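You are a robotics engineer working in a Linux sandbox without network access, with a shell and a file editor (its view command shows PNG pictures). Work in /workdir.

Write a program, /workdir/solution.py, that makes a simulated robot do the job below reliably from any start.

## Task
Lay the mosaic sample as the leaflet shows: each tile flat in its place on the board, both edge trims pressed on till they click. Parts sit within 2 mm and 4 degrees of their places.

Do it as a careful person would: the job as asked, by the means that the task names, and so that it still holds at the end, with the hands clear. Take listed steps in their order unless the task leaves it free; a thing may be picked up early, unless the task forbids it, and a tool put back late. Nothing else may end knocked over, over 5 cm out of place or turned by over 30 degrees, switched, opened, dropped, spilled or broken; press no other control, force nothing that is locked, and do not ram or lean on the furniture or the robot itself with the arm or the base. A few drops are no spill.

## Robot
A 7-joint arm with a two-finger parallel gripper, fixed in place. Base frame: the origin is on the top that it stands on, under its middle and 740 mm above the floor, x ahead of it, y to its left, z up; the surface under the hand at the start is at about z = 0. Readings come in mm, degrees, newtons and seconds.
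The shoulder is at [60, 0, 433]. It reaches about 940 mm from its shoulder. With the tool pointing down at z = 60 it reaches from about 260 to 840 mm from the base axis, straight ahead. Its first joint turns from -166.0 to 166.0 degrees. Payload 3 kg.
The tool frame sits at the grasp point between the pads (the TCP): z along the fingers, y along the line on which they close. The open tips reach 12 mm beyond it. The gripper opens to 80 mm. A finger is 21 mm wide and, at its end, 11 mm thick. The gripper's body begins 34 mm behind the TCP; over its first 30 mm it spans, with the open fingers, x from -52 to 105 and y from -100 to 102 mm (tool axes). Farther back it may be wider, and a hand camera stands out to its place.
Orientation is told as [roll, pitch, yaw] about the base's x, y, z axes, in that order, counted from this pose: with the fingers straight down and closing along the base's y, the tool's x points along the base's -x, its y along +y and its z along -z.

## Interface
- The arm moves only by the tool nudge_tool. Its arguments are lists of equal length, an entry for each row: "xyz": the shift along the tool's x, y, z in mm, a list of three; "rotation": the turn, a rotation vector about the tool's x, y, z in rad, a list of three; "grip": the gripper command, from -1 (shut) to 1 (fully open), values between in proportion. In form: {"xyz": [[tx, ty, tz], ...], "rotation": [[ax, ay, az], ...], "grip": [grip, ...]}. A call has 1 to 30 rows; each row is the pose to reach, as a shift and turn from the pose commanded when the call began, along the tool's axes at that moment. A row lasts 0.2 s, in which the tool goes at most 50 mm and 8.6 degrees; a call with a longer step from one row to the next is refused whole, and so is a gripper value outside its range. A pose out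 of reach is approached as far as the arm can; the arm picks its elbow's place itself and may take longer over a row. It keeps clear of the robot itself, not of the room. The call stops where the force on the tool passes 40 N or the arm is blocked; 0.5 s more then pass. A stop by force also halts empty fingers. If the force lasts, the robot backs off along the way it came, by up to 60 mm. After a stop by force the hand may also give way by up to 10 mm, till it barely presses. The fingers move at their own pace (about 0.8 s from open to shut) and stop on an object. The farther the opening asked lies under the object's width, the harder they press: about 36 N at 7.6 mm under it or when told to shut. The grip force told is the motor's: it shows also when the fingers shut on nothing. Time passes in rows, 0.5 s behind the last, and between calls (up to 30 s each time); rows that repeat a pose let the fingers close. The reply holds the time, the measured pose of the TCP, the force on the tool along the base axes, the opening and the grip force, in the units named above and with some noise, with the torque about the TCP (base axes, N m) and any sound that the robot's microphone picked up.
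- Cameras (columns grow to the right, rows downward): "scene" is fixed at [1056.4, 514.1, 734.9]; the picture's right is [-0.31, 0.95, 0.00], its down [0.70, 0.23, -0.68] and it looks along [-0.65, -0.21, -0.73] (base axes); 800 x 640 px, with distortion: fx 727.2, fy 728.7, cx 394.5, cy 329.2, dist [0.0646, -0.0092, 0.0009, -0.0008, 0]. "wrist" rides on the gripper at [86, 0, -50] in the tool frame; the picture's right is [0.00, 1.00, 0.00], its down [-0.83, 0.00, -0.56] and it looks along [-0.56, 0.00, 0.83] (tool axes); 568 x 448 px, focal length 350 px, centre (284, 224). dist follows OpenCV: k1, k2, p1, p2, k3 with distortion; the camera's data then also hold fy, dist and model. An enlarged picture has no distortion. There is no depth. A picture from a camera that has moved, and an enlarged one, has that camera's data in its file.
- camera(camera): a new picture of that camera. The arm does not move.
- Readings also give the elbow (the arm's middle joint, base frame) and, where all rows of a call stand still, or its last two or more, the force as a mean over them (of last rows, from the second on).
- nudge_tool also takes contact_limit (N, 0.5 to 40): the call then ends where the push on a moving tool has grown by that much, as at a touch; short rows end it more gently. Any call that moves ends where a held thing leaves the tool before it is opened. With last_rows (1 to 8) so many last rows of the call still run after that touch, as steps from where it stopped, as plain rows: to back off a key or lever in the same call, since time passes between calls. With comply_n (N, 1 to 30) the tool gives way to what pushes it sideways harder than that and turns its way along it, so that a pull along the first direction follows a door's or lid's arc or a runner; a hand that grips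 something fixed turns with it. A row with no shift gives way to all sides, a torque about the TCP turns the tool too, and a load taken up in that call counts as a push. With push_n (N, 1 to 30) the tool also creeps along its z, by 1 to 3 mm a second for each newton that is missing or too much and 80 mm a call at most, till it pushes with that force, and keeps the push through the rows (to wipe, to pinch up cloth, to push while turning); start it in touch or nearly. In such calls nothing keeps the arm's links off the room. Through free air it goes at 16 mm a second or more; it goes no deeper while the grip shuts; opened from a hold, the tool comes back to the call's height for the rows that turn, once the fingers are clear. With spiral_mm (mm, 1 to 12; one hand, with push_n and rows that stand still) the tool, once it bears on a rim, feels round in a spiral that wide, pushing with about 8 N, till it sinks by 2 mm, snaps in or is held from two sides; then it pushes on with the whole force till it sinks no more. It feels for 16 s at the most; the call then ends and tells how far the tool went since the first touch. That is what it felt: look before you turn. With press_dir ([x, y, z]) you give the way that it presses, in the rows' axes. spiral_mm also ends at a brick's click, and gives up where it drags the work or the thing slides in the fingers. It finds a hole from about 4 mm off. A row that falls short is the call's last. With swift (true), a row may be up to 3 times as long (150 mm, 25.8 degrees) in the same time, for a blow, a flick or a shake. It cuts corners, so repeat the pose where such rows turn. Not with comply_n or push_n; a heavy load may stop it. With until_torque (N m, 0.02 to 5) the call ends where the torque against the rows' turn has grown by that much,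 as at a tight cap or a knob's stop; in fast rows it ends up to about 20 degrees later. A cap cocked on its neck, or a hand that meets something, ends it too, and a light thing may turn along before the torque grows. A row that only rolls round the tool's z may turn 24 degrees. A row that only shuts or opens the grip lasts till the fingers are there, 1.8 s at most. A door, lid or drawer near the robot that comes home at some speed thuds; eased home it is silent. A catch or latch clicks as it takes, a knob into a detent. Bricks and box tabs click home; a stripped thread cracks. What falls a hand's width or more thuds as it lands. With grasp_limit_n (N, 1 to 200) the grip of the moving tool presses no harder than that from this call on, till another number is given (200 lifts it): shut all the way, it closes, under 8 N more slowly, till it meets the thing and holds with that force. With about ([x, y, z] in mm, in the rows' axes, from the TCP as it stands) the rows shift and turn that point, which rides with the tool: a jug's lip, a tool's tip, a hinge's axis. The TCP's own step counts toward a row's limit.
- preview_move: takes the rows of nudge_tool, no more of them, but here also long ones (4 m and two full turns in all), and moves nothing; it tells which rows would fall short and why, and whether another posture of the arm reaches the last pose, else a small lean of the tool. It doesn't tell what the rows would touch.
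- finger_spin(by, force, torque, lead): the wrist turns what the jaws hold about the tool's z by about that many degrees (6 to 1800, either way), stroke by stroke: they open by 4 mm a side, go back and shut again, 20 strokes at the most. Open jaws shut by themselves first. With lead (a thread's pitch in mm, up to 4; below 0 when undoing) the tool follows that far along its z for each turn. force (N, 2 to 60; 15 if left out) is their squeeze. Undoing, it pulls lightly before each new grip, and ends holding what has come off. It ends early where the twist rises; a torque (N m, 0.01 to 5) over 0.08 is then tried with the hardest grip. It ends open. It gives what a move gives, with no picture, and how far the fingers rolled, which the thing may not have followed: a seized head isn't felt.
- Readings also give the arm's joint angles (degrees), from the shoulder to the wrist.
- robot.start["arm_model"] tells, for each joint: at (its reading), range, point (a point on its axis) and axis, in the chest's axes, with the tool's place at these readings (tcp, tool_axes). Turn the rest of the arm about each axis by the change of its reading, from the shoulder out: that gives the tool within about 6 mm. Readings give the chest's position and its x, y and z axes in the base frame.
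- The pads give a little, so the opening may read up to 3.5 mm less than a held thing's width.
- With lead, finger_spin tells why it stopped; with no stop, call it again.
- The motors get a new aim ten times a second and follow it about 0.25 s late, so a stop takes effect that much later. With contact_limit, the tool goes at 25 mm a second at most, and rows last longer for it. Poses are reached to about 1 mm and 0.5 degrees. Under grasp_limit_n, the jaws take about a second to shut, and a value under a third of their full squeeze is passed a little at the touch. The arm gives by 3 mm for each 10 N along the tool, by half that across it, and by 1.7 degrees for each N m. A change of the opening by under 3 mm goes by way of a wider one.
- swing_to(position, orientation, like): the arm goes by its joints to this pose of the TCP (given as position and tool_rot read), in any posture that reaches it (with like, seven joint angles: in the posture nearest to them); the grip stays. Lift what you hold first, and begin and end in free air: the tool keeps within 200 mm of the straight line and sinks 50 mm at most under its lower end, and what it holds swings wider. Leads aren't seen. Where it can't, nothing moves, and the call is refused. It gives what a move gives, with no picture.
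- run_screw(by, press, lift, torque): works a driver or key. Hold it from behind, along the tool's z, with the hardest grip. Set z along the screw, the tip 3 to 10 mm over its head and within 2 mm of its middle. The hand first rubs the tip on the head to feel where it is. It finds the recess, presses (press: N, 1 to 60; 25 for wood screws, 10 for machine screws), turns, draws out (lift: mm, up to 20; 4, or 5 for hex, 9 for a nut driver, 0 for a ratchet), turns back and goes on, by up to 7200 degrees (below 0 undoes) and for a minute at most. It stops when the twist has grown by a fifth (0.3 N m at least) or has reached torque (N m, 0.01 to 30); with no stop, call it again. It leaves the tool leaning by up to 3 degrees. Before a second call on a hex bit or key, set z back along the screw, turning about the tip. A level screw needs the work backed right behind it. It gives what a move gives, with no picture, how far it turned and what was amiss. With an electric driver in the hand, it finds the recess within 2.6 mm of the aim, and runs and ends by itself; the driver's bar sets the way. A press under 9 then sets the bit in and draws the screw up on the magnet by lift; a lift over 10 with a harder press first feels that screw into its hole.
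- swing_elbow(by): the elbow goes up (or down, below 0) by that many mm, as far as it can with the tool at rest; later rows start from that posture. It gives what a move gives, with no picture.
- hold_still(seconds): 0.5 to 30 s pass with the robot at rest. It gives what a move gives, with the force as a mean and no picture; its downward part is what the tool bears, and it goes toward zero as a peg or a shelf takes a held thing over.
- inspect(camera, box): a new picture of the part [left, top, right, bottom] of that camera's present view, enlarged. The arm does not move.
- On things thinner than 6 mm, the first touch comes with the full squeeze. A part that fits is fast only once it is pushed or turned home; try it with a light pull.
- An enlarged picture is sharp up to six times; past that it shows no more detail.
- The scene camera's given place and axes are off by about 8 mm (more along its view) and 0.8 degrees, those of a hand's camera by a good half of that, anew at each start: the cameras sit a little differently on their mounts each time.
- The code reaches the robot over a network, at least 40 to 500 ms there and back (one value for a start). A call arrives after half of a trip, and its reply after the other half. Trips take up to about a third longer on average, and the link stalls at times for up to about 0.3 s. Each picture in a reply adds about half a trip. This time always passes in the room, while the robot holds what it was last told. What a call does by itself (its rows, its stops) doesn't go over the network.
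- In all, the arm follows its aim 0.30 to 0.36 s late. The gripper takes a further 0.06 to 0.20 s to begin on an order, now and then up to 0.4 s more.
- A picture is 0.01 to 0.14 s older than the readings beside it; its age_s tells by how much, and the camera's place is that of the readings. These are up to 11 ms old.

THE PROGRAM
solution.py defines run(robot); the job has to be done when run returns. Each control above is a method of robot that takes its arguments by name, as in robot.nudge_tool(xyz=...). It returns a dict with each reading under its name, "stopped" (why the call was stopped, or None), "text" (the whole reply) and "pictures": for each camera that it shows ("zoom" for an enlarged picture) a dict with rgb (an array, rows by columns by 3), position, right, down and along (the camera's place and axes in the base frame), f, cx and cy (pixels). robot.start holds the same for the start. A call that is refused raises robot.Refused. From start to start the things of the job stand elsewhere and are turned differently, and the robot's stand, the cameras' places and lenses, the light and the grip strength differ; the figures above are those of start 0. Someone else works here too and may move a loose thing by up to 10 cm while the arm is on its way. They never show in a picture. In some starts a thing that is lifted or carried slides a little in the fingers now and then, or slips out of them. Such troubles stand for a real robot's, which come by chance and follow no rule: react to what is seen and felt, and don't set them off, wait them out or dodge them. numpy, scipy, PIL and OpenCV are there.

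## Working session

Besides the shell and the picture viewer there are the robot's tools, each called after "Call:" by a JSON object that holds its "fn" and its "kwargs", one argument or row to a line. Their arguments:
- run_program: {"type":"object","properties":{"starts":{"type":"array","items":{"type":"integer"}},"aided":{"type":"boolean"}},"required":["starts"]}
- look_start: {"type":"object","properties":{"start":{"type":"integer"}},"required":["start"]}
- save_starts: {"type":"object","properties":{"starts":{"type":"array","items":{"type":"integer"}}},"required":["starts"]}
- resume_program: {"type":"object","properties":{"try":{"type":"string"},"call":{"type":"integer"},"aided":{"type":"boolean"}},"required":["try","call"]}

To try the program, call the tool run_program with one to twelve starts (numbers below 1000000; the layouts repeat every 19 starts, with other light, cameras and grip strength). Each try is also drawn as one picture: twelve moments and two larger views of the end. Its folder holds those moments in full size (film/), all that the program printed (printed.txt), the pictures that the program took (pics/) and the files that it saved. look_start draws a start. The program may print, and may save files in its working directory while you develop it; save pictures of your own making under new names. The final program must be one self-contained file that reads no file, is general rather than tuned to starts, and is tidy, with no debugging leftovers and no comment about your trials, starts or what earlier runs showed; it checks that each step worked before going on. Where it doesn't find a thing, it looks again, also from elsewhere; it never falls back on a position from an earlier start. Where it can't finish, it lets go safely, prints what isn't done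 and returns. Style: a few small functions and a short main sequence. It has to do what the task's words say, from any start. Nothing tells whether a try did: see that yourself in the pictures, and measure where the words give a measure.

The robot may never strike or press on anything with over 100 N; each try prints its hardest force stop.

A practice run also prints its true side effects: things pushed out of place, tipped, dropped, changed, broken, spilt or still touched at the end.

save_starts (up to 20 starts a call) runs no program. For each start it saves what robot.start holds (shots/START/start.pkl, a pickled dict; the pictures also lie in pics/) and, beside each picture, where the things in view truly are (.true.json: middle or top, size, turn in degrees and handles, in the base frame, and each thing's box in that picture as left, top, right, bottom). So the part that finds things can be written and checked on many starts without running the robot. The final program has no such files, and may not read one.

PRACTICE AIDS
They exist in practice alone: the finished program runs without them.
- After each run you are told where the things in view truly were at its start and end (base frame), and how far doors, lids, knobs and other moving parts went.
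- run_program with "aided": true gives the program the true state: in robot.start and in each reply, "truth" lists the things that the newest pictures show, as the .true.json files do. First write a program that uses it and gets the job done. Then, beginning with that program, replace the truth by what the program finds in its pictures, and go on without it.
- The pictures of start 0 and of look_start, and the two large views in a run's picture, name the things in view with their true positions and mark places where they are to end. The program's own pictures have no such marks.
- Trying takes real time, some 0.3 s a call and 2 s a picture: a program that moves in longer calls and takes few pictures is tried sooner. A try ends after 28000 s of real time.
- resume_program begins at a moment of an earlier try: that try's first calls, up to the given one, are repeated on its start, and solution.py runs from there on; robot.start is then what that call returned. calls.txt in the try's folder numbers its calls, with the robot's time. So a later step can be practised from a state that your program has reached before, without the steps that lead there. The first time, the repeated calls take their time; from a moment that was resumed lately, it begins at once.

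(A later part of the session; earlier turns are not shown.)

```bash
cd /workdir/dev; cat src/50_edges.py src/55_outline.py src/60_parts.py src/70_arm.py
```

```text
# ---------------------------------------------------------------- exact poses from edges

def loop(corners):
    return [(corners[i - 1], corners[i]) for i in range(len(corners))]


def rectangle(low, high, z):
    """The corners of a level rectangle, anticlockwise."""
    return np.array([(low[0], low[1], z), (high[0], low[1], z), (high[0], high[1], z), (low[0], high[1], z)])


def board_edges(eye):
    """The board's clean edges as seen from a point, each with its brighter side on the left."""
    edges = loop(rectangle(*LABEL, BOARD_TOP))
    edges += [(end + BOARD_MIDDLE, start + BOARD_MIDDLE)
              for start, end in part_edges(BOARD_SIZE, eye - BOARD_MIDDLE, 2.2)]
    for ends in RIBS:
        for start, end in itertools.permutations(np.c_[ends, [BOARD_TOP] * 2]):
            right = np.cross(end - start, (0, 0, 1)) / np.linalg.norm(end - start)
            slope = right @ (start - eye) / (eye[2] - BOARD_TOP)
            if slope > 0.15:
                far_side = right * max(0.38 + 4.17 * slope, 0.95 + 2.5 * slope)
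                edges.append((start + far_side, end + far_side))
    return edges


def leaflet_edges(eye):
    return loop(on_sheet(rectangle((-SHEET_WIDTH / 2, 0), (SHEET_WIDTH / 2, SHEET_LENGTH), 0)[:, :2]))


def part_edges(size, eye, rounding=1.0):
    """The upper edges of a rounded box that stand out against the ground, as seen from a point."""
    low, high = bounds(size, -rounding)
    edges = []
    for start, end in loop(rectangle(low, high, high[2])):
        grazing = np.cross((end - start) / np.linalg.norm(end - start), eye - start)
        if grazing[2] > -rounding:
            offset = rounding * grazing / np.linalg.norm(grazing)
            edges.append((start + offset, end + offset))
    return edges


def match_edges(view, pose, camera, edges, reach, signed, spacing):
    """Points on a model's edges, with the nearby edges of the picture that they belong to."""
    points, ahead = [], []
    for start, end in edges:
        length = np.linalg.norm(end - start)
        for part in np.linspace(2.5, length - 2.5, max(int(length / spacing), 4)) / length:
            points.append(start + part * (end - start))
            ahead.append(points[-1] + (end - start) / length)
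    if not points:
        return np.zeros((0, 3)), np.zeros((0, 2)), np.zeros((0, 2)), 0
    points = np.array(points)
    pixels = view.project(apply(pose, points), camera)
    along = view.project(apply(pose, ahead), camera) - pixels
    scale = view.focal / apply(inverse(camera) @ pose, points)[:, 2].clip(20)
    left = along[:, ::-1] * (1, -1) / (np.linalg.norm(along, axis=1, keepdims=True) + 1e-9)
    offsets = np.linspace(-1.4, 1.4, 57) * reach
    lines = pixels[:, None] + (left * scale[:, None])[:, None] * offsets[:, None]
    seen = sample(view.clear, lines[:, 8:-8]).min(1) > 0.99
    profile = np.mean([sample(view.rgb, lines + k * along[:, None]) for k in (-1, -0.5, 0, 0.5, 1)], 0)
    blur = max(2.0, 0.8 / (np.median(scale) * reach / 20))
    rise = gaussian_filter1d(profile, blur, axis=1, order=1) * blur * 2.5
    strength = np.linalg.norm(rise, axis=2) * (rise.sum(2) > 0 if signed else 1)
    merit = (strength.clip(max=60) + 0.1 * strength) * np.exp(-0.5 * (offsets / reach) ** 2)
    peak = 8 + merit[:, 8:-8].argmax(1)
    rows = np.arange(len(points))
    for _ in range(4):
        peak = (peak + np.argmax([strength[rows, peak + k] for k in (-1, 0, 1)], 0) - 1).clip(1, 55)
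    before, top, after = (strength[rows, peak + k] for k in (-1, 0, 1))
    shift = offsets[peak] + ((before - after) / (2 * (before + after - 2 * top) - 1e-6)).clip(-1, 1) * reach / 20
    good = seen & (top > 8)
    found = pixels + left * (scale * shift)[:, None]
    return points[good], found[good], (left / scale[:, None])[good], seen.sum()


def fit_edges(looks, place, spread, reaches, signed=False, spacing=4):
    """Fit small changes to (view, edges) pairs; place(changes, view) gives the model's and camera's frames.

    Returns the changes, their standard errors and the share of the visible edge points that fit.
    """
    def misses(changes):
        out = []
        for (view, _), (points, found, across, _) in zip(looks, matches):
            pose, camera = place(changes, view)
            out.append(((view.project(apply(pose, points), camera) - found) * across).sum(1))
        return np.concatenate(out)

    def cost(changes):
        miss = misses(changes) / noise
        return np.r_[np.sign(miss) * np.sqrt(np.log1p(miss ** 2)), changes / spread]

    changes = np.zeros(len(spread))
    for reach in reaches:
        noise, matches = reach / 4, []
        for view, edges in looks:
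            pose, camera = place(changes, view)
            eye = apply(inverse(pose), camera[:3, 3])
            matches.append(match_edges(view, pose, camera, edges(eye), reach, signed, spacing))
        fit = least_squares(cost, changes, x_scale=spread, max_nfev=12)
        changes = fit.x
    errors = np.sqrt(np.diag(inverse(fit.jac.T @ fit.jac)))
    fit_edges.dbg = (matches, misses(changes))
    return changes, errors, (abs(misses(changes)) < 2 * noise).sum() / max(sum(m[3] for m in matches), 1)


# ---------------------------------------------------------------- searching for a part's outline

def edge_field(view, blur):
    """The sharp edges of a view as vectors at twice the angle of their normal, with its mask behind them."""
    shade = cv2.GaussianBlur(np.sqrt(view.rgb + 20), (0, 0), 0.8)
    dx, dy = (cv2.Sobel(shade, -1, *order, scale=1 / 8) for order in ((1, 0), (0, 1)))
    doubled = np.dstack([(dx * dx - dy * dy).sum(2), 2 * (dx * dy).sum(2)])
    slope = np.sqrt(np.linalg.norm(doubled, axis=2)) + 1e-4
    weight = ramp(slope - cv2.medianBlur(np.uint8(np.clip(200 * slope, 0, 255)), 11) / 200, 0.02, 0.2)
    field = cv2.GaussianBlur(np.float32(doubled * (weight / slope ** 2)[..., None]), (0, 0), blur)
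    return np.dstack([field * view.clear[..., None], view.clear])


def outline_scores(view, field, size, poses):
    """For each of many poses, how well a part's visible edges lie on those of the picture."""
    low, high = bounds(size, -0.3)
    edges = np.array([loop(rectangle(low, high, z)) for z in (high[2], low[2])]).reshape(8, 2, 3)
    local = inverse(view.camera) @ poses
    ends = np.einsum("nij,ekj->neki", local[:, :3, :3], edges) + local[:, None, None, :3, 3]
    ends = np.float32(ends[..., :2] / ends[..., 2:].clip(1) * view.focal + view.centre)
    along = ends[:, :, 1] - ends[:, :, 0]
    steps = np.linspace(0.06, 0.94, 10, dtype=np.float32)[:, None]
    cosine, sine, clear = np.moveaxis(sample(field, ends[:, :, :1] + along[:, :, None] * steps).mean(2), -1, 0)
    angle = 2 * np.arctan2(along[..., 0], -along[..., 1])
    fit = cosine * np.cos(angle) + sine * np.sin(angle) + 0.25 * (1 - clear)
    eye = -np.einsum("nji,nj->ni", local[:, :3, :3], local[:, :3, 3])
    facing = np.cross(edges[:4, 1] - edges[:4, 0], eye[:, None] - edges[:4, 0])[..., 2] < 0
    return np.where(facing, (fit[:, :4] + fit[:, 4:]) / 2, fit[:, :4]).mean(1)


def rank_poses(looks, size, poses):
    """Many poses and their scores on (view, field) pairs, the best first."""
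    scores = np.concatenate([np.mean([outline_scores(view, field, size, batch) for view, field in looks], 0)
                             for batch in np.array_split(poses, len(poses) // 5000 + 1)])
    return poses[np.argsort(-scores)], np.sort(scores)[::-1]


def search_pose(looks, size, seeds, spread, count):
    """Try ever smaller random changes to one or more poses. Returns the best, and its score."""
    chance, best = np.random.default_rng(0), np.reshape(seeds, (-1, 4, 4))
    for narrowing in (1, 0.35, 0.15, 0.07, 0.03):
        changes = chance.uniform(-narrowing, narrowing, (count, 6)) * spread
        tried = best[chance.integers(len(best), size=count)] @ frames(changes)
        poses, scores = rank_poses(looks, size, np.r_[best, tried])
        best = poses[:1 + int(narrowing * count / 100)]
    return best[0], scores[0]


# ---------------------------------------------------------------- finding loose parts

CELL = 1.5


@dataclass
class Sighting:
    size: tuple
    pose: np.ndarray
    colour: np.ndarray
    score: float
    whole: bool


def stencil(size, yaw, sweep, shape=None, at=None):
    """Masks of a part's top face, of its whole outline and of a ring round that, on a grid of cells."""
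    corners = apply(frame(yaw=yaw), rectangle(*bounds(size), 0))[:, :2] / CELL
    outline = np.r_[corners, corners + sweep * size[2] / CELL]
    if shape is None:
        at = np.ceil(abs(outline).max(0) + 4).astype(int)
        shape = 2 * at[::-1] + 1
    top, whole = np.zeros((2, *shape), np.uint8)
    for mask, points in ((top, corners), (whole, outline)):
        cv2.fillConvexPoly(mask, cv2.convexHull(((points + at) * 16).astype(np.int32)), 1, shift=4)
    ring = cv2.dilate(whole, np.ones((7, 7), np.uint8)) - whole
    return cv2.erode(top, np.ones((3, 3), np.uint8)), whole, ring


def best_stencil(likeness, sizes, sweep):
    """The score, size, yaw and cell of the part that explains a patch of a likeness map best."""
    def score(size, yaw):
        top, _, ring = stencil(size, yaw, sweep)
        kernel = np.float32(top / top.sum() - ring / ring.sum())
        _, peak, _, at = cv2.minMaxLoc(cv2.filter2D(likeness, -1, kernel, borderType=cv2.BORDER_CONSTANT))
        return peak, size, yaw, at

    step = 3 if TRIM in sizes else 9
    _, size, yaw, _ = max(score(size, yaw) for size in sizes for yaw in range(0, symmetry(size), step))
    return max(score(size, yaw + turn * step / 3) for turn in (-1, 0, 1))


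def table_tints(view, ground):
    """The picture's tints at a grid of points, less those of the wood around, and where they are known."""
    pixels = view.project(ground)
    clear = sample(view.clear, pixels) > 0.99
    tint = cv2.GaussianBlur(sample(tints(view.rgb), pixels), (0, 0), 0.7)
    if clear.sum() < 400:
        return tint, clear & False
    warmth = tint[..., 1] - tint[..., 2]
    wood = np.median(tint[clear & (warmth >= min(0.12, np.median(warmth[clear])))], 0)
    plain = clear & (abs(tint - wood)[..., 1:] < (0.1, 0.25)).all(-1)
    coarse = np.where(plain[..., None], tint, wood)[::4, ::4]
    coarse = cv2.medianBlur(np.uint8(np.clip(128 + 200 * (coarse - wood), 0, 255)), 15)
    return tint - wood - (cv2.resize(np.float32(coarse), clear.shape[::-1]) - 128) / 200, clear


def colour_of(bright, red, blue):
    """A tile's brightness and red tint as shares of its contrast with the wood, and that contrast's log."""
    contrast = max(blue - red, 0.1)
    return np.array([np.clip(bright / contrast, -1.3, 1), red / contrast, np.log(contrast)])


def ground_grid(middle, span, height):
    axis = np.arange(-span, span, CELL)
    return np.dstack([*np.meshgrid(middle[0] + axis, middle[1] + axis), np.full((len(axis),) * 2, height)])


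def find_tiles(view, middle, span):
    """The tiles that lie flat on the table in a square round a point; they are all bluer than its wood."""
    ground = ground_grid(middle, span, 10.0)
    tint, clear = table_tints(view, ground)
    bright, red, blue = np.moveaxis(tint, -1, 0)
    grain = np.median(abs(blue - red)[clear]) if clear.any() else 0
    level = cv2.dilate(cv2.blur(blue - red, (3, 3)), np.ones((5, 5), np.uint8))
    likeness = ramp((blue - red) / level.clip(np.clip(7 * grain, 0.2, 0.3)), 0.36, 0.64)
    vivid, bluish = red < -0.45, blue + 0.25 * red > 0.17
    shades = [vivid & bluish, vivid & ~bluish, ~vivid & (bright > -0.4), ~vivid & (bright <= -0.4)]
    solid = cv2.morphologyEx(np.uint8(likeness * clear > 0.5), cv2.MORPH_OPEN, np.ones((3, 3), np.uint8))
    count, blobs, stats, middles = cv2.connectedComponentsWithStats(solid)
    least, found = 210 / CELL ** 2, []
    for blob in range(1, count):
        left, top, width, height, area = stats[blob]
        if not least < area < 9000 / CELL ** 2 or max(width, height) * CELL > 150:
            continue
        crop = np.s_[max(top - 10, 0):top + height + 10, max(left - 10, 0):left + width + 10]
        eye = view.camera[:3, 3] - ground[int(middles[blob][1]), int(middles[blob][0])]
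        sweep = eye[:2] / (eye[2] + 10)
        mine = blobs[crop] == blob
        rest = np.float32(np.where(clear[crop], likeness[crop], 0.45))
        while (rest * mine).sum() > least:
            patch = rest * (mine | (blobs[crop] == 0))
            best = best_stencil(patch, TILES, sweep)
            for shade in shades if best[0] < 0.75 else ():
                if least < (patch * shade[crop]).sum() < 0.85 * patch.sum():
                    best = max(best, best_stencil(patch * shade[crop], TILES, sweep))
            score, size, yaw, at = best
            face, whole, ring = (mask > 0 for mask in stencil(size, yaw, sweep, rest.shape, at))
            if score < 0.6 or clear[crop][face].mean() < 0.6 or clear[crop][ring].mean() < 0.4:
                break
            rest[whole] = 0
            colour = colour_of(*np.median(tint[crop][face & clear[crop]], 0))
            pose = frame(*ground[crop][at[1], at[0]], yaw)
            found.append(Sighting(size, pose, colour, score, clear[crop][ring].mean() > 0.85))
    return found


def find_trims(view, middle, span):
    """The trims on the table, from their straight edges: their brass often mirrors the wood's own colour."""
    field, guesses = edge_field(view, 1.0), []
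    segments = cv2.createLineSegmentDetector().detect(np.uint8(view.rgb[..., 2]))[0]
    for segment, height in itertools.product([] if segments is None else segments.reshape(-1, 2, 2), (0, TRIM[2])):
        start, end = (view.point_at(pixel, height)[:2] for pixel in segment)
        spare = TRIM[0] - np.linalg.norm(end - start)
        if (-15 < spare < 140 and abs(start - middle[:2]).max() < span and np.ptp(segment, axis=0).max() > 15
                and sample(view.clear, np.linspace(*segment, 9)).mean() > 0.7):
            edge = frame(*(start + end) / 2, TRIM[2], np.degrees(np.arctan2(*(end - start)[::-1])))
            poses = edge @ frames(np.array([(x, y, 0, 0, 0, 0) for y in (-7, 7)
                                            for x in np.arange(-spare / 2 - 10, spare / 2 + 10, 1.5)]))
            scores = outline_scores(view, field, TRIM, poses)
            guesses.append((scores.max(), poses[scores.argmax()]))
    found, tint = [], tints(view.rgb)
    for _, guess in sorted(guesses, key=lambda guess: -guess[0])[:14]:
        pose, score = search_pose([(view, field)], TRIM, guess, (4, 3, 0, 2, 0, 0), 200)
        pixels = view.project(apply(pose, lattice((-88, -30, 0), (88, 30, 0), 6)))
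        strips, clear = sample(tint, pixels).reshape(-1, 11, 3), sample(view.clear, pixels).reshape(-1, 11) > 0.5
        left, face, right = (np.median(strips[:, band][clear[:, band]], 0) if clear[:, band].any() else None
                             for band in (np.s_[:2], np.s_[5:6], np.s_[9:]))
        sides = [side for side in (left, right) if side is not None]
        if face is not None and sides:
            yellower = np.clip(np.mean(sides, 0)[2] - face[2], -0.3, 0.3)
            unlike = np.linalg.norm((sides[0] - sides[-1]) * (0.4, 1, 1))
            score += 0.2 + 0.7 * yellower - 0.25 * ramp(unlike, 0.08, 0.25)
            found.append(Sighting(TRIM, pose, None, score, clear[:, 5].mean() > 0.9))
    found.sort(key=lambda seen: -seen.score)
    spine = lattice((-TRIM[0] / 2, 0, 0), (TRIM[0] / 2, 0, 0), 8)
    return [seen for rank, seen in enumerate(found)
            if all(box_distance(apply(inverse(other.pose) @ seen.pose, spine), *bounds(TRIM)).min() >= 5
                   for other in found[:rank])]


# ---------------------------------------------------------------- the arm
# A spot is an array (x, y, z, yaw, lean) of the hand; its yaw counts on past half a turn.

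TOOL_AXES = np.diag([-1.0, 1.0, -1.0, 1.0])
SHOULDER = np.array([60.0, 0.0, 433.0])
TIP = 12.0                   # the fingertips reach this far beyond the grasp point
CARRY = 58.0                 # the hand's height on its way over the table
ROLL_RANGE = (-105, 200)     # the hand's yaw, counted from the arm's direction
NEAR = 300.0                 # within this radius the arm needs its wrist swung to the far side of the hand
COLUMN = 108.0               # the radius of the column that bears the stand's plate
STAND = [((-190, -130, 70), (150, 215, 100)), ((-110, -95, 100), (135, 95, 520)), ((-190, 125, 100), (-105, 215, 900))]
HAND = np.r_[lattice((-33, -103, 34), (33, 103, 110), 16), lattice((-106, -26, 36), (-33, 26, 100), 16),
             lattice((33, -50, 62), (56, 50, 110), 16), lattice((-60, -60, 110), (60, 60, 290), 40)]


class Trouble(Exception):
    """The job cannot go on."""


def azimuth(point):
    return np.degrees(np.arctan2(point[1] - SHOULDER[1], point[0] - SHOULDER[0]))


def radius(point):
    return np.hypot(point[0] - SHOULDER[0], point[1] - SHOULDER[1])


def roll_of(spot):
    return spot[3] - azimuth(spot)


def make_spot(point, yaw, lean=0.0):
    """The spot at a point, with the yaw that suits the range of the wrist."""
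    middle = azimuth(point) + np.mean(ROLL_RANGE)
    return np.array([*point[:3], middle + wrap(yaw - middle), lean])


def at_height(spot, z):
    return np.r_[spot[:2], z, spot[3:]]


def gate(spot, heading):
    """The spot itself or, near the stand, an upright one further out, where the arm is free to rise and turn."""
    while radius(spot) < 360:
        spot = np.r_[spot[:3] + 10 * frame(yaw=heading)[:3, 0], spot[3], 0]
    return spot


def in_reach(spot, swung=None, near=NEAR):
    """Whether the arm reaches a spot: with its wrist swung round or not, by default as the spot requires."""
    if radius(spot) < NEAR if swung is None else swung:
        return 110 < radius(spot) < 420 and spot[2] < 140
    back = frame(*spot)[:3, 2]
    outward = frame(yaw=azimuth(spot))[:3, 0]
    outward -= back * (outward @ back)
    wrist = spot[:3] + 207 * back - 88 * outward / np.linalg.norm(outward)
    return (np.linalg.norm(wrist - SHOULDER) < 709 and radius(spot) >= near + 25 * (spot[2] > 140)
            and ROLL_RANGE[0] <= roll_of(spot) <= ROLL_RANGE[1])


def fingers(opening):
    """Points of both fingers with a little room round them, in the hand's frame."""
    x, y, z = lattice((-12, 0, -TIP), (12, 14, 24), 4).T
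    finger = np.c_[x, opening / 2 - 1 + y * (1 + (z + TIP) / 40), z]
    return np.r_[finger, finger * (1, -1, 1)]


def line(start, end, step):
    count = int(max(np.linalg.norm(end[:3] - start[:3]) / step, np.linalg.norm(end[3:] - start[3:]) / 7.5)) + 1
    return list(np.linspace(start, end, count + 1)[1:])


def arc(start, end, step):
    """Spots from one to another, swinging round the arm's first joint."""
    first, last = (np.r_[np.radians(azimuth(spot)), radius(spot), spot[2:]] for spot in (start, end))
    path = np.linspace(first, last, int(1.15 * len(line(start, end, step))) + 2)[1:]
    return [np.r_[SHOULDER[0] + r * np.cos(a), SHOULDER[1] + r * np.sin(a), rest] for a, r, *rest in path]


class Arm:
    def __init__(self, robot):
        self.robot, self.reply, self.opening = robot, robot.start, 80.0
        self.resync()

    @property
    def hand(self):
        """The hand's frame as last measured."""
        roll, lean, yaw = self.reply["tool_rot"]
        return frame(*self.reply["position"], yaw, lean, roll)

    @property
    def width(self):
        return self.reply["gripper_width"]

    @property
    def side(self):
        """The side to which the wrist is swung round, or 0 for its plain posture."""
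        return int(self.reply["joint angles"][4] / 95)

    def resync(self):
        self.aim = self.hand
        self.spot = make_spot(self.aim[:3, 3], *unframe(self.aim)[3:5])

    def rows(self, path):
        steps = [TOOL_AXES @ inverse(self.aim) @ frame(*spot) @ TOOL_AXES for spot in path]
        turns = Rotation.from_matrix([step[:3, :3] for step in steps]).as_rotvec()
        for spot, turn in zip(path, turns):
            if abs(spot[3] - self.spot[3]) > 90 and turn[2] * (spot[3] - self.spot[3]) > 0:
                turn *= 1 - 2 * np.pi / np.linalg.norm(turn)
        return {"xyz": [step[:3, 3].tolist() for step in steps], "rotation": turns.tolist(),
                "grip": [self.opening / 40 - 1] * len(path)}

    def can_follow(self, path):
        thinned = path[::-(len(path) // 30 + 1)][::-1]
        return not self.robot.preview_move(**self.rows(thinned)).get("would fall short")

    def follow(self, path, **options):
        """Go through the spots; False if something stopped the hand."""
        for first in range(0, len(path), 22):
            piece = path[first:first + 22]
            self.reply = self.robot.nudge_tool(**self.rows(piece), **options)
            self.spot, self.aim = piece[-1], frame(*piece[-1])
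            if self.reply["stopped"] or np.linalg.norm(self.hand[:3, 3] - self.spot[:3]) > 8:
                self.resync()
                return False
        return True

    @property
    def twisted(self):
        """Whether the elbow or the wrist has wandered sideways, which costs reach and may bring it to the wall."""
        joints = self.reply["joint angles"]
        return abs(joints[2]) > 20 or abs(joints[4] - 150 * self.side) > (25 if self.side else 45)

    def swing(self, spot, side):
        """Go by the joints to an upright spot, with the elbow up and the wrist plain or swung to one side."""
        heading = azimuth(spot)
        like = [heading + 10 * side, 26, 0, 152, 150 * side, 2, 10 * side - roll_of(spot) - 150 * side]
        try:
            self.reply = self.robot.swing_to(position=spot[:3].tolist(), orientation=[0, 0, wrap(spot[3])], like=like)
        except self.robot.Refused:
            return False
        self.resync()
        return not self.reply["stopped"]

    def untwist(self):
        self.reply = self.robot.swing_elbow(by=200)
        self.resync()
        self.swing(self.spot, 0)

    def move(self, spot, step=30, **options):
        return self.follow(line(self.spot, spot, step) + [spot], **options)

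    def rise(self, z):
        return self.move(at_height(self.spot, max(z, self.spot[2])), 15)

    def lower(self, z, force, step=3):
        """Go down to a height; True if the hand met something first."""
        return not self.follow(line(self.spot, at_height(self.spot, z), step), contact_limit=force)

    def grip(self, opening, **options):
        self.opening = min(opening, 80)
        self.follow([self.spot] * 3, **options)

    def settle(self, spot, within, turn=180.0):
        """Ease to a spot again and again, till the readings lie within the given error of it."""
        self.move(spot, 3)
        for attempt in range(40):
            error = unframe(inverse(frame(*spot)) @ self.hand)
            slack = 1 + attempt / 40
            askew = abs(error[3]) > turn * slack
            if (abs(error[:3]) < np.multiply(within, slack)).all() and not askew:
                return True
            self.aim = self.aim @ frame(*0.15 * error)
            self.follow([spot + (0, 0, 0.5, (-1) ** attempt * 2 * askew, 0)] * (1 + 2 * askew) + [spot])
        return False
```

```bash
cd /workdir/dev; cat src/80_bench.py src/85_look.py
```

```text
# ---------------------------------------------------------------- what the robot knows of the bench

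@dataclass(eq=False)
class Part:
    colour: str
    size: tuple
    place: np.ndarray            # its frame when laid, in the board's frame
    pose: np.ndarray = None      # where it lies, if known
    laid: bool = False
    dropped: bool = False        # it may lie anyhow, and its pose is only a guess
    misses: int = 0              # grips that failed on it

    def __str__(self):
        return f"{self.colour} {NAMES[self.size]}"

    def body(self, pose=None, margin=0.0):
        return apply(self.pose if pose is None else pose, lattice(*bounds(self.size, margin), 8))

    def lies_flat(self, pose):
        return abs(self.body(pose)[:, 2].max() - self.size[2]) < 3


class Bench:
    """The board, the leaflet and the parts, kept up to date from the cameras."""

    def __init__(self, robot):
        self.robot, self.arm = robot, Arm(robot)
        self.parts = [Part(colour, size, frame(x, y, BOARD_TOP + size[2], yaw))
                      for colour, size, (x, y, yaw) in STEPS]
        self.board = self.leaflet = None
        self.held = self.in_hand = None
        self.camera_error = {"wrist": np.eye(4), "scene": np.eye(4)}
        self.mount = inverse(self.arm.hand) @ camera_frame(robot.start["pictures"]["wrist"])
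        self.table = None            # points known to lie over the table
        self.record = None           # a spot, and the view of the board from there after the last step
        self.searched = []           # places where a close look did not find the part expected
        self.surveys = 0

    # ---- room

    @property
    def middle(self):
        return apply(self.board, BOARD_MIDDLE)

    def board_points(self, margin=0.0):
        return apply(self.board, BOARD_MIDDLE + lattice(*bounds(BOARD_SIZE, margin), 40))

    def leaflet_points(self):
        face = on_sheet(lattice((-SHEET_WIDTH / 2 - 6, -8), (SHEET_WIDTH / 2 + 6, SHEET_LENGTH + 6), 40))
        return apply(self.leaflet, np.r_[face, lattice((-215, 0, 0), (215, LEAFLET_DEPTH + 5, 0), 40)])

    def over_table(self, points):
        """Whether points surely lie over the table, a rectangle that runs about along the leaflet."""
        turns = np.radians(unframe(self.leaflet)[3] + np.add.outer((0, 90, 180, 270), range(-12, 13, 6)).ravel())
        outwards = [np.cos(turns), np.sin(turns)]
        return ((np.asarray(points)[:, :2] @ outwards).max(0) <= (self.table[:, :2] @ outwards).max(0)).all()

    def room(self, points):
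        """How far some points stay from the leaflet, the wall behind it and the robot's stand."""
        gaps = [box_distance(points, *box).min() + 8 for box in STAND] + [np.hypot(*points.T[:2]).min() - COLUMN]
        if self.leaflet is not None:
            x, y, z = apply(inverse(self.leaflet), points).T
            sine, cosine = np.sin(np.radians(SHEET_LEAN)), np.cos(np.radians(SHEET_LEAN))
            outside = [z * sine - y * cosine, abs(x) - SHEET_WIDTH / 2, z - SHEET_LENGTH * cosine - 3]
            gaps += [np.max(outside, 0).min() - 4, LEAFLET_DEPTH + 30 - y.max()]
        return min(gaps)

    def hand_room(self, spot):
        ends = fingers(self.arm.opening)[::7] if self.held is None else self.held.body(self.in_hand)
        return self.room(apply(frame(*spot), np.r_[HAND, ends]))

    def load_height(self, spot):
        """The height of the held part's lowest point."""
        return np.inf if self.held is None else self.held.body(frame(*spot) @ self.in_hand)[:, 2].min()

    def things(self, but):
        """The frames and sizes of the board and of all parts that lie about, but one."""
        things = [(part.pose, part.size) for part in self.parts
                  if part.pose is not None and part not in (but, self.held)]
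        things.append((self.board @ frame(*BOARD_MIDDLE), BOARD_SIZE))
        things.append((self.board @ frame(z=BOARD_TOP + GRID_SIZE[2]), GRID_SIZE))
        return things + [(self.board @ frame(x, y, BOARD_TOP + STUD_SIZE[2]), STUD_SIZE)
                         for x in (-STUD_X, STUD_X) for y in (-STUD_Y, STUD_Y)]

    def gap(self, points, but):
        """How far some points stay from those things."""
        return min(box_distance(apply(inverse(pose), points), *bounds(size)).min() for pose, size in self.things(but))

    # ---- moving about

    def ways(self, start, goal):
        """Lists of stops between two spots, low and direct ones first."""
        lowest = max(start[2], goal[2], CARRY)
        for z in [lowest] + [z for z in (130, 220, 330) if z > lowest]:
            if z < 140:
                yield [at_height(start, z), at_height(goal, z)]
            for towards in ([] if self.board is None else [self.middle]) + [None]:
                first, last = (gate(at_height(spot, max(spot[2], CARRY)),
                                    azimuth(spot if towards is None else towards - spot[:3] + SHOULDER))
                               for spot in (start, goal))
                for turning in [None, first, last] if towards is None else [None, first, last, towards]:
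                    turn = [] if turning is None else [np.r_[turning[:2], z, spot[3], 0] for spot in (start, goal)]
                    yield [at_height(start, first[2]), first, at_height(first, z), *turn,
                           at_height(last, z), last, at_height(goal, last[2])]

    def routes(self, goal):
        """Free paths to a spot. Those that carry a part past the table's edge come last."""
        start, known, risky = self.arm.spot, [], []
        room = min(15, self.hand_room(start) - 1, self.hand_room(goal) - 1)
        height = min(34, self.load_height(start) - 1, self.load_height(goal) - 1)
        near = min(NEAR, radius(start) - 25) - 10
        for stops, shape in itertools.product(self.ways(start, goal), (line, arc)):
            legs = [(a, b) for a, b in itertools.pairwise([start, *stops, goal]) if abs(b - a).max() > 0.5]
            path = np.array([spot for leg in legs for spot in shape(*leg, 38)] + [goal])
            if any(old.shape == path.shape and abs(old - path).max() < 20 for old in known):
                continue
            known.append(path)
            if all(in_reach(spot, bool(self.arm.side), near) and self.hand_room(spot) > room
                   and self.load_height(spot) > height for spot in path if abs(spot - start)[:2].max() > 1):
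                if self.held is None or self.over_table(path):
                    yield list(path)
                else:
                    risky.append(list(path))
        yield from risky

    def travel(self, goal, *onward):
        """Move to a spot, provided that the arm can get there and then on to the further spots."""
        for path in itertools.islice(self.routes(goal), 5):
            if self.arm.can_follow(path + list(onward)):
                return self.arm.follow(path + [goal])
        return False

    def swing_wrist(self, side, spot):
        """Swing the hand round the upright forearm, which keeps it level, at a roomy place near a spot."""
        arm, places, z = self.arm, [], max(90, 60 - self.load_height(np.zeros(5)))
        for turn, roll in itertools.product(range(-120, 121, 10), (roll_of(spot), -90 * (side or arm.side))):
            heading, plain = azimuth(spot) + turn, np.clip(roll, ROLL_RANGE[0] + 10, ROLL_RANGE[1] - 10)
            stops = ((220, 0, roll), (400, 0, plain), (320, 70 * (side or arm.side), plain))
            inner, outer, bulge = (np.r_[apply(frame(*SHOULDER[:2], z, heading), (x, y, 0)), heading + yaw, 0]
                                   for x, y, yaw in stops)
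            room = min(50, *map(self.hand_room, (inner, outer, bulge))) - 30 * (roll != roll_of(spot))
            safe = self.held is not None and self.over_table([outer])
            places.append((room - abs(turn) / 5 + 10 * safe, inner, outer))
        _, inner, outer = max(places, key=lambda option: option[0])
        first, last = (inner if swung else outer for swung in (arm.side, side))
        if self.travel(first):
            arm.swing(first, arm.side)
            return side == arm.side or arm.swing(last, side)
        arm.rise(CARRY)
        arm.move(gate(arm.spot, azimuth(outer[:3] - arm.spot[:3] + SHOULDER)), contact_limit=10)
        arm.rise(130)
        upright = make_spot(arm.spot, azimuth(arm.spot) + np.clip(roll_of(arm.spot), *ROLL_RANGE))
        return upright[2] > 100 and arm.swing(upright, 0) and side == 0

    def go(self, goal, *onward):
        """Travel to a spot in the posture that suits it. A swung wrist is kept only for short ways."""
        arm, side = self.arm, -1 if roll_of(goal) > 45 + 10 * self.arm.side else 1
        near = min(map(radius, (goal, *onward))) < NEAR
        short = (abs(goal - arm.spot)[:4] < (250, 250, 250, 50)).all()
        if (arm.side == side and short and (near or self.held is not None)
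                and all(in_reach(spot, True) for spot in (goal, *onward))):
            arrived = self.travel(goal, *onward)
            if arrived or not arm.twisted:
                return arrived
        if arm.side and not self.swing_wrist(0, arm.spot):
            return False
        if near:
            return self.swing_wrist(side, goal) and self.travel(goal, *onward)
        arrived = self.travel(goal, *onward)
        if not arrived and arm.twisted and self.board is not None:
            arrived = self.swing_wrist(0, arm.spot) and self.travel(goal, *onward)
        if arrived and arm.twisted and goal[2] > 160 and self.hand_room(goal) > 70:
            arm.untwist()
        return arrived

    # ---- looking

    def look(self, camera="wrist", box=None):
        """A new view, with the robot itself and what it holds masked out."""
        height, width = self.robot.start["pictures"][camera]["rgb"].shape[:2]
        picture = self.robot.inspect(camera=camera, box=box or [0, 0, width, height])["pictures"]["zoom"]
        view = View(picture, camera_frame(picture) @ self.camera_error[camera])
        hand, half = self.arm.hand, self.arm.width / 2
        finger = np.r_[lattice((-13, half - 2, -15), (13, half + 15, -15)),
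                       lattice((-15, half - 2, 36), (15, half + 36, 36))]
        for side in (1, -1):
            view.hide(apply(hand, finger * (1, side, 1)))
        for box in STAND:
            view.hide(lattice(*box, 50))
        view.hide(np.array([apply(frame(yaw=yaw), (COLUMN, 0, z)) for yaw in range(0, 360, 15) for z in (0, 70)]))
        if self.held is not None:
            view.hide(self.held.body(hand @ self.in_hand, 4))
        if camera == "scene":
            joints = [SHOULDER, self.arm.reply["elbow"], apply(hand, (0, 0, 230))]
            for link in itertools.pairwise(joints):
                view.hide(np.concatenate([lattice(np.subtract(end, 80), np.add(end, 80)) for end in link]))
            view.hide(apply(hand, HAND))
        return view

    def hide_laid(self, view):
        for part in self.parts:
            if part.laid:
                view.hide(part.body(margin=2))
        return view

    def board_pattern(self):
        """The board's pattern, less what the laid parts cover."""
        points, expected, anchors = BOARD_PATTERN
        free = np.ones(len(points), bool)
        for part in self.parts:
            if part.laid:
                free &= box_distance(apply(inverse(part.place), points), *bounds(part.size)) > 2
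        return points[free], expected[free], anchors

    def laid_edges(self, eye):
        """The edges of the laid tiles that stand out against the joints, in the board's frame."""
        return [apply(part.place, edge) for part in self.parts if part.laid and part.colour not in ("black", "gold")
                for edge in part_edges(part.size, apply(inverse(part.place), eye))]

    def note_parts(self, view, middle, span):
        """Bring the loose parts' poses up to date from a view; returns the sighting of each one seen."""
        view.hide(self.leaflet_points())
        view.hide(self.board_points(3))
        self.hide_laid(view)
        sightings = find_tiles(view, middle, span) + find_trims(view, middle, span)
        parts = [part for part in self.parts if not part.laid and part is not self.held]
        costs = []
        for part in parts:
            hidden = part.pose is not None and sample(view.clear, view.project(part.body())).mean() < 0.8
            costs.append([self.misfit(part, seen) for seen in sightings] + [4.5 if hidden else 6.5] * len(parts))
        matched = {parts[row]: sightings[column] for row, column in zip(*linear_sum_assignment(costs))
                   if column < len(sightings)}
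        for part, seen in matched.items():
            part.pose = seen.pose if seen.whole or part.dropped else part.pose
        view.sightings = sightings
        return matched

    def forget(self, part):
        """A part is not where it seemed to be; distrust that place from now on."""
        self.searched.append(part.pose[:2, 3])
        part.pose = None

    def misfit(self, part, seen):
        """How badly a sighting suits a part. At its last place glare is forgiven; elsewhere it must be plain."""
        if seen.size != part.size:
            return 100.0
        colour = 1 if part.size == TRIM else np.linalg.norm((seen.colour - COLOURS[part.colour]) / (0.22, 0.07, 0.35))
        moved = 100 if part.pose is None else np.linalg.norm(part.pose[:2, 3] - seen.pose[:2, 3])
        if moved < 25 and seen.score > 0.65:
            return (colour if part.dropped else min(colour, 1.8)) + moved / 50
        plain = seen.whole or part.dropped and self.gap(seen.pose[None, :3, 3], part) > 4
        if moved < 180 and seen.score > (0.65 if part.dropped else 0.78) and plain:
            doubt = sum(np.linalg.norm(point - seen.pose[:2, 3]) < 25 for point in self.searched)
            return colour + 2 + 5 * (1 - seen.score) + 2 * doubt + (not seen.whole) / 2
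        return 100.0


# ---------------------------------------------------------------- looking round

def look_spots(bench, point, yaws, offsets, lean=0.0):
    """Reachable spots that face a point from the given (distance, height) offsets, with nothing between."""
    for (distance, z), yaw in itertools.product(offsets, yaws):
        spot = make_spot(at_height(point - distance * frame(yaw=yaw)[:3, 0], z), yaw, lean)
        sight_line = np.linspace((frame(*spot) @ bench.mount)[:3, 3], point, 30)
        if in_reach(spot) and bench.hand_room(spot) > 15 and bench.room(sight_line) > 3:
            yield spot


def go_to_one(bench, spots, tries=6):
    """Move to the first of some spots that the arm can get to."""
    return any(bench.go(spot) for spot in itertools.islice(spots, tries))


def yaws_near(yaw, step=30):
    return yaw + np.array(sorted(range(-180, 180, step), key=abs))


def find_fixtures(bench):
    """Find the board and the leaflet roughly: with the scene camera, else from over where that points."""
    bench.arm.rise(340)
    views = [bench.look("scene")]
    aim = views[0].point_at(views[0].centre, 0)
    spots = (np.r_[SHOULDER[:2] + reach * frame(yaw=azimuth(aim) + turn)[:2, 0], 340, azimuth(aim) + roll, 0]
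             for reach, turn in ((400, 0), (580, 0), (400, -25), (400, 25)) for roll in (0, 90, 180, -90))
    while True:
        for view in views:
            if bench.leaflet is None:
                bench.leaflet = find_pattern(view, LEAFLET_PATTERN)
            if bench.board is None:
                bench.board = find_pattern(view, bench.board_pattern())
        if bench.board is not None and bench.leaflet is not None:
            return
        if not go_to_one(bench, spots):
            raise Trouble("the board or the leaflet is nowhere to be seen")
        views = [bench.look("scene"), bench.look()]


def measure_board(bench, mount_spread):
    """Fit the board's frame, and the seat of the hand camera, to views from all sides."""
    views, rolls = [], [-90, 0, 90, 180]
    for roll in rolls if roll_of(bench.arm.spot) < 45 else rolls[::-1]:
        for offset in ((50, 200), (0, 85)) if roll % 180 or not views else ((0, 85), (50, 200)):
            yaws = azimuth(bench.middle) + roll + np.array([0, 12, -12])
            if go_to_one(bench, look_spots(bench, bench.middle, yaws, [offset])):
                views.append(bench.look())
    rough = [find_pattern(view, bench.board_pattern()) for view in views if view.camera[2, 3] > 200]
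    rough = [unframe(inverse(bench.board) @ pose) for pose in rough if pose is not None]
    if len(views) < 4 or not rough:
        return False
    set_board(bench, bench.board @ frame(*np.median(rough, 0)))
    changes, _, share = fit_edges(
        [(bench.hide_laid(view), board_edges) for view in views],
        lambda c, view: (bench.board @ frame(c[0], c[1], 0, c[2]), view.camera @ frame(*c[3:])),
        np.r_[20, 20, 5, np.repeat([5, 0.6], 3) * mount_spread], (12, 8, 4, 2, 1.2, 1.2), signed=True)
    measure_board.dbg = changes, share, len(views), len(rough)
    if share > 0.6:
        set_board(bench, bench.board @ frame(changes[0], changes[1], 0, changes[2]))
        bench.camera_error["wrist"] = bench.camera_error["wrist"] @ frame(*changes[3:])
    return share > 0.6


def set_board(bench, pose):
    bench.board = pose
    for part in bench.parts:
        if part.laid:
            part.pose = pose @ part.place


def fit_level(looks, pose, reaches, **options):
    """Slide and turn a frame on the table till its edges fit. Returns it, its errors and the share that fits."""
    changes, errors, share = fit_edges(looks, lambda c, view: (pose @ frame(c[0], c[1], 0, c[2]), view.camera),
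                                       np.ones(3) * reaches[0], reaches, **options)
    return pose @ frame(changes[0], changes[1], 0, changes[2]), errors, share


def measure_leaflet(bench):
    yaws = yaws_near(unframe(bench.leaflet)[3] + 90, 20)
    spots = look_spots(bench, apply(bench.leaflet, (0, -15, 5)), yaws, [(150, 320), (220, 320)], 10)
    for spot in itertools.islice(spots, 4):
        if bench.go(spot):
            view = bench.look()
            rough = find_pattern(view, LEAFLET_PATTERN)
            if rough is not None:
                pose, _, share = fit_level([(view, leaflet_edges)], rough, (8, 5, 4), spacing=10)
                bench.leaflet = pose if share > 0.3 else rough
                return True
    return False


def correct_scene_camera(bench):
    """Shift the scene camera till it sees the board and the leaflet where the hand camera found them."""
    view = bench.look("scene")
    pairs = [(pattern[0][::10], pose, find_pattern(view, pattern))
             for pattern, pose in ((BOARD_PATTERN, bench.board), (LEAFLET_PATTERN, bench.leaflet))]

    def cost(changes):
        misses = [view.project(apply(pose, points), view.camera @ frame(*changes)) - view.project(apply(seen, points))
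                  for points, pose, seen in pairs if seen is not None]
        return np.concatenate([changes / (8, 8, 14, 0.8, 0.8, 0.8)] + [miss.ravel() / 8 for miss in misses])

    bench.camera_error["scene"] = frame(*least_squares(cost, np.zeros(6)).x)
    correct_scene_camera.dbg = unframe(bench.camera_error["scene"]), [seen is not None for _, _, seen in pairs]


def survey(bench, wanted):
    """Look from high up, from one place after another, till the wanted parts are found."""
    lookouts = list(itertools.product((0, 180, 90), (0, -280, 280)))
    for _ in lookouts:
        if all(part.pose is not None for part in wanted):
            break
        turn, along = lookouts[bench.surveys % len(lookouts)]
        bench.surveys += 1
        point = bench.middle + bench.leaflet[:3, :3] @ (along, 80, 0)
        if go_to_one(bench, look_spots(bench, point, yaws_near(azimuth(point) + turn), [(100, 300), (200, 300)])):
            bench.note_parts(bench.look(), point, 400)
            bench.note_parts(bench.look("scene"), bench.middle, 540)
    return all(part.pose is not None for part in wanted)


def keep_record(bench):
    """Take a view of the board, against which anything that falls on it will show."""
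    bench.arm.opening = 80
    spots = look_spots(bench, bench.middle, yaws_near(bench.arm.spot[3]), [(60, 200)])
    if not go_to_one(bench, spots):
        raise Trouble("the board cannot be looked over")
    view = bench.look()
    for part in bench.parts:
        if part.pose is not None and not part.laid:
            view.hide(part.body(margin=6))
    bench.record = bench.arm.spot, view


def get_ready(bench):
    find_fixtures(bench)
    aloft = bench.arm.spot
    if not (measure_board(bench, 1) or measure_board(bench, 1)):
        raise Trouble("the board cannot be made out clearly")
    if not measure_leaflet(bench):
        raise Trouble("the leaflet cannot be made out clearly")
    bench.go(aloft)
    correct_scene_camera(bench)
    bench.note_parts(bench.look("scene"), bench.middle, 540)
    survey(bench, bench.parts)
    tiles = [part.body(margin=10) for part in bench.parts if part.pose is not None and part.size != TRIM]
    bench.table = np.concatenate([*tiles, bench.board_points(), bench.leaflet_points(), [(0, 0, 0)]])
    keep_record(bench)


def sight(bench, part):
    """Measure a loose part from close by. False, and its pose forgotten, if it is not about there."""
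    bench.arm.opening, tried = 80, []
    for _ in range(5):
        before = part.pose[:3, 3]
        yaws = [grasp.spot[3] for grasp in grasps(bench, part, part.pose)] + list(yaws_near(bench.arm.spot[3]))
        yaws = [yaw for yaw in yaws if all(abs(wrap(yaw - old)) > 50 for old in tried)]
        offsets = [(0, 90), (45, 130)] if part.size != TRIM and not tried else []
        offsets += [(45, 170), (110, 190), (150, 240), (220, 240), (220, 130)]
        if not go_to_one(bench, look_spots(bench, before, yaws, offsets), 12):
            break
        view = bench.look()
        seen = bench.note_parts(view, before, 240).get(part)
        if seen is None:
            tried.append(bench.arm.spot[3])
        elif np.linalg.norm(seen.pose[:3, 3] - before) < 25:
            part.pose = seen.pose
            if part.size != TRIM:
                looks = [(view, lambda eye: part_edges(part.size, eye))]
                pose, _, share = fit_level(looks, seen.pose, (3, 2, 1.2), spacing=3)
                part.pose = pose if share > 0.5 else seen.pose
                bench.table = np.r_[bench.table, part.body(margin=10)]
            sight.dbg = seen.score, seen.whole, seen.colour, part.pose
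            return True
        else:
            tried = []
    bench.forget(part)
    return False


# ---------------------------------------------------------------- finding a part that fell

def change_on_board(bench, part):
    """The rough pose of a part that has come to lie on or against the board since the record, or None."""
    bench.arm.opening, (spot, before) = 80, bench.record
    if not bench.go(spot):
        return None
    now, ground = bench.look(), ground_grid(bench.middle, 210, 28.0)
    clear = np.all([sample(view.clear, view.project(ground)) > 0.99 for view in (before, now)], 0)
    old, new = (cv2.GaussianBlur(sample(tints(view.rgb), view.project(ground)), (0, 0), 0.8) for view in (before, now))
    change = np.linalg.norm(new - old - np.median((new - old)[clear], 0), axis=2)
    near = box_distance(apply(inverse(bench.board), ground) - BOARD_MIDDLE, *bounds(BOARD_SIZE)) < part.size[0] / 2 + 20
    likeness = np.float32(ramp(change, 0.08, 0.25) * clear * near)
    eye = now.camera[:3, 3] - bench.middle
    score, _, yaw, at = best_stencil(likeness, [part.size], eye[:2] / eye[2])
    change_on_board.dbg = score
    return frame(*ground[at[1], at[0]], yaw) if score > 0.25 else None


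def resting_poses(bench, part, size, rough, count):
    """Random ways for a box to lie round a rough pose, level or tilted as what is under it lets it sink."""
    ground = ground_grid(rough[:2, 3], 180, 0)
    relief = np.max([pose[2, 3] * (abs(apply(inverse(pose), ground)[..., :2]) < np.divide(box[:2], 2)).all(-1)
                     for pose, box in bench.things(part)], 0)
    spread = (40, 20, 0, 8, 0, 0) if part.size == TRIM else (28, 28, 0, 90, 0, 0)
    poses = frame(*rough[:2, 3], 0, unframe(rough)[3]) @ frames(np.random.uniform(-1, 1, (count, 6)) * spread)
    foot = lattice(*(corner[:2] for corner in bounds(size, -1.5)), 7)
    cells = (foot @ poses[:, :2, :2].transpose(0, 2, 1) + poses[:, None, :2, 3] - ground[0, 0, :2]) / CELL
    under, tilts = sample(np.float32(relief), cells), lattice((-30, -30), (30, 30), 5)
    lifts = np.array([(under + np.float32(foot @ np.tan(np.radians((lean, -roll))))).max(1) for lean, roll in tilts])
    lifts += np.linalg.norm(tilts, axis=1)[:, None] / 100
    return poses @ frames(np.c_[np.zeros((count, 2)), lifts.min(0), np.zeros(count), tilts[lifts.argmin(0)]]) @ frame(z=size[2])


def fit_fallen(bench, part, rough, views):
    """The pose of a part, however it may lean or stand on edge, and how well that fits some views."""
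    blurred, sharp = ([(view, edge_field(view, blur)) for view in views] for blur in (4.0, 2.0))
    length, width, height = part.size
    seeds = resting_poses(bench, part, part.size, rough, 40000)
    if part.size != TRIM:
        on_edge = resting_poses(bench, part, (length, height, width), rough, 20000)
        seeds = np.r_[seeds, on_edge @ frame(0, -height / 2, -width / 2, 0, 0, 90)]
    seeds = rank_poses(blurred, part.size, seeds)[0][:100]
    spread = (5, 2.5, 4, 1, 2, 12) if part.size == TRIM else (2.5, 2.5, 4.5, 4, 9, 9)
    return search_pose(sharp, part.size, seeds, spread, 15000)


def fit_freely(bench, part, rough):
    """Look at a fallen part from three sides; returns its pose and the score of that."""
    views, first = [], bench.arm.spot[3]
    offsets = [(70, 200), (130, 220)] if part.size == TRIM else [(10, 120), (60, 150), (130, 200)]
    for turn in (0, 120, 240):
        if go_to_one(bench, look_spots(bench, rough[:3, 3], first + turn + np.array([0, 25, -25]), offsets)):
            views.append(bench.look())
    return fit_fallen(bench, part, rough, views) if views else (rough, 0)


def landing_places(bench, part):
    """Where a part may lie that slipped out or did not seat: at the board, on the table, or where it was let go."""
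    guess = part.pose
    yield change_on_board(bench, part)
    found = guess is not None and sight(bench, part) or survey(bench, [part])
    yield part.pose if found else guess


def find_dropped(bench, part):
    """Find how a lost part lies, going on to the next likely place while the fit is doubtful."""
    part.dropped, best, pose = True, 0.25, None
    for rough in landing_places(bench, part):
        fitted, score = (None, 0) if rough is None else fit_freely(bench, part, rough)
        if score > best:
            best, pose = score, fitted
        if best > 0.42:
            break
    if pose is not None:
        x, y, _, yaw, _, _ = unframe(pose)
        part.pose = frame(x, y, part.size[2], yaw) if part.lies_flat(pose) else pose
    part.dropped = part.pose is None
```

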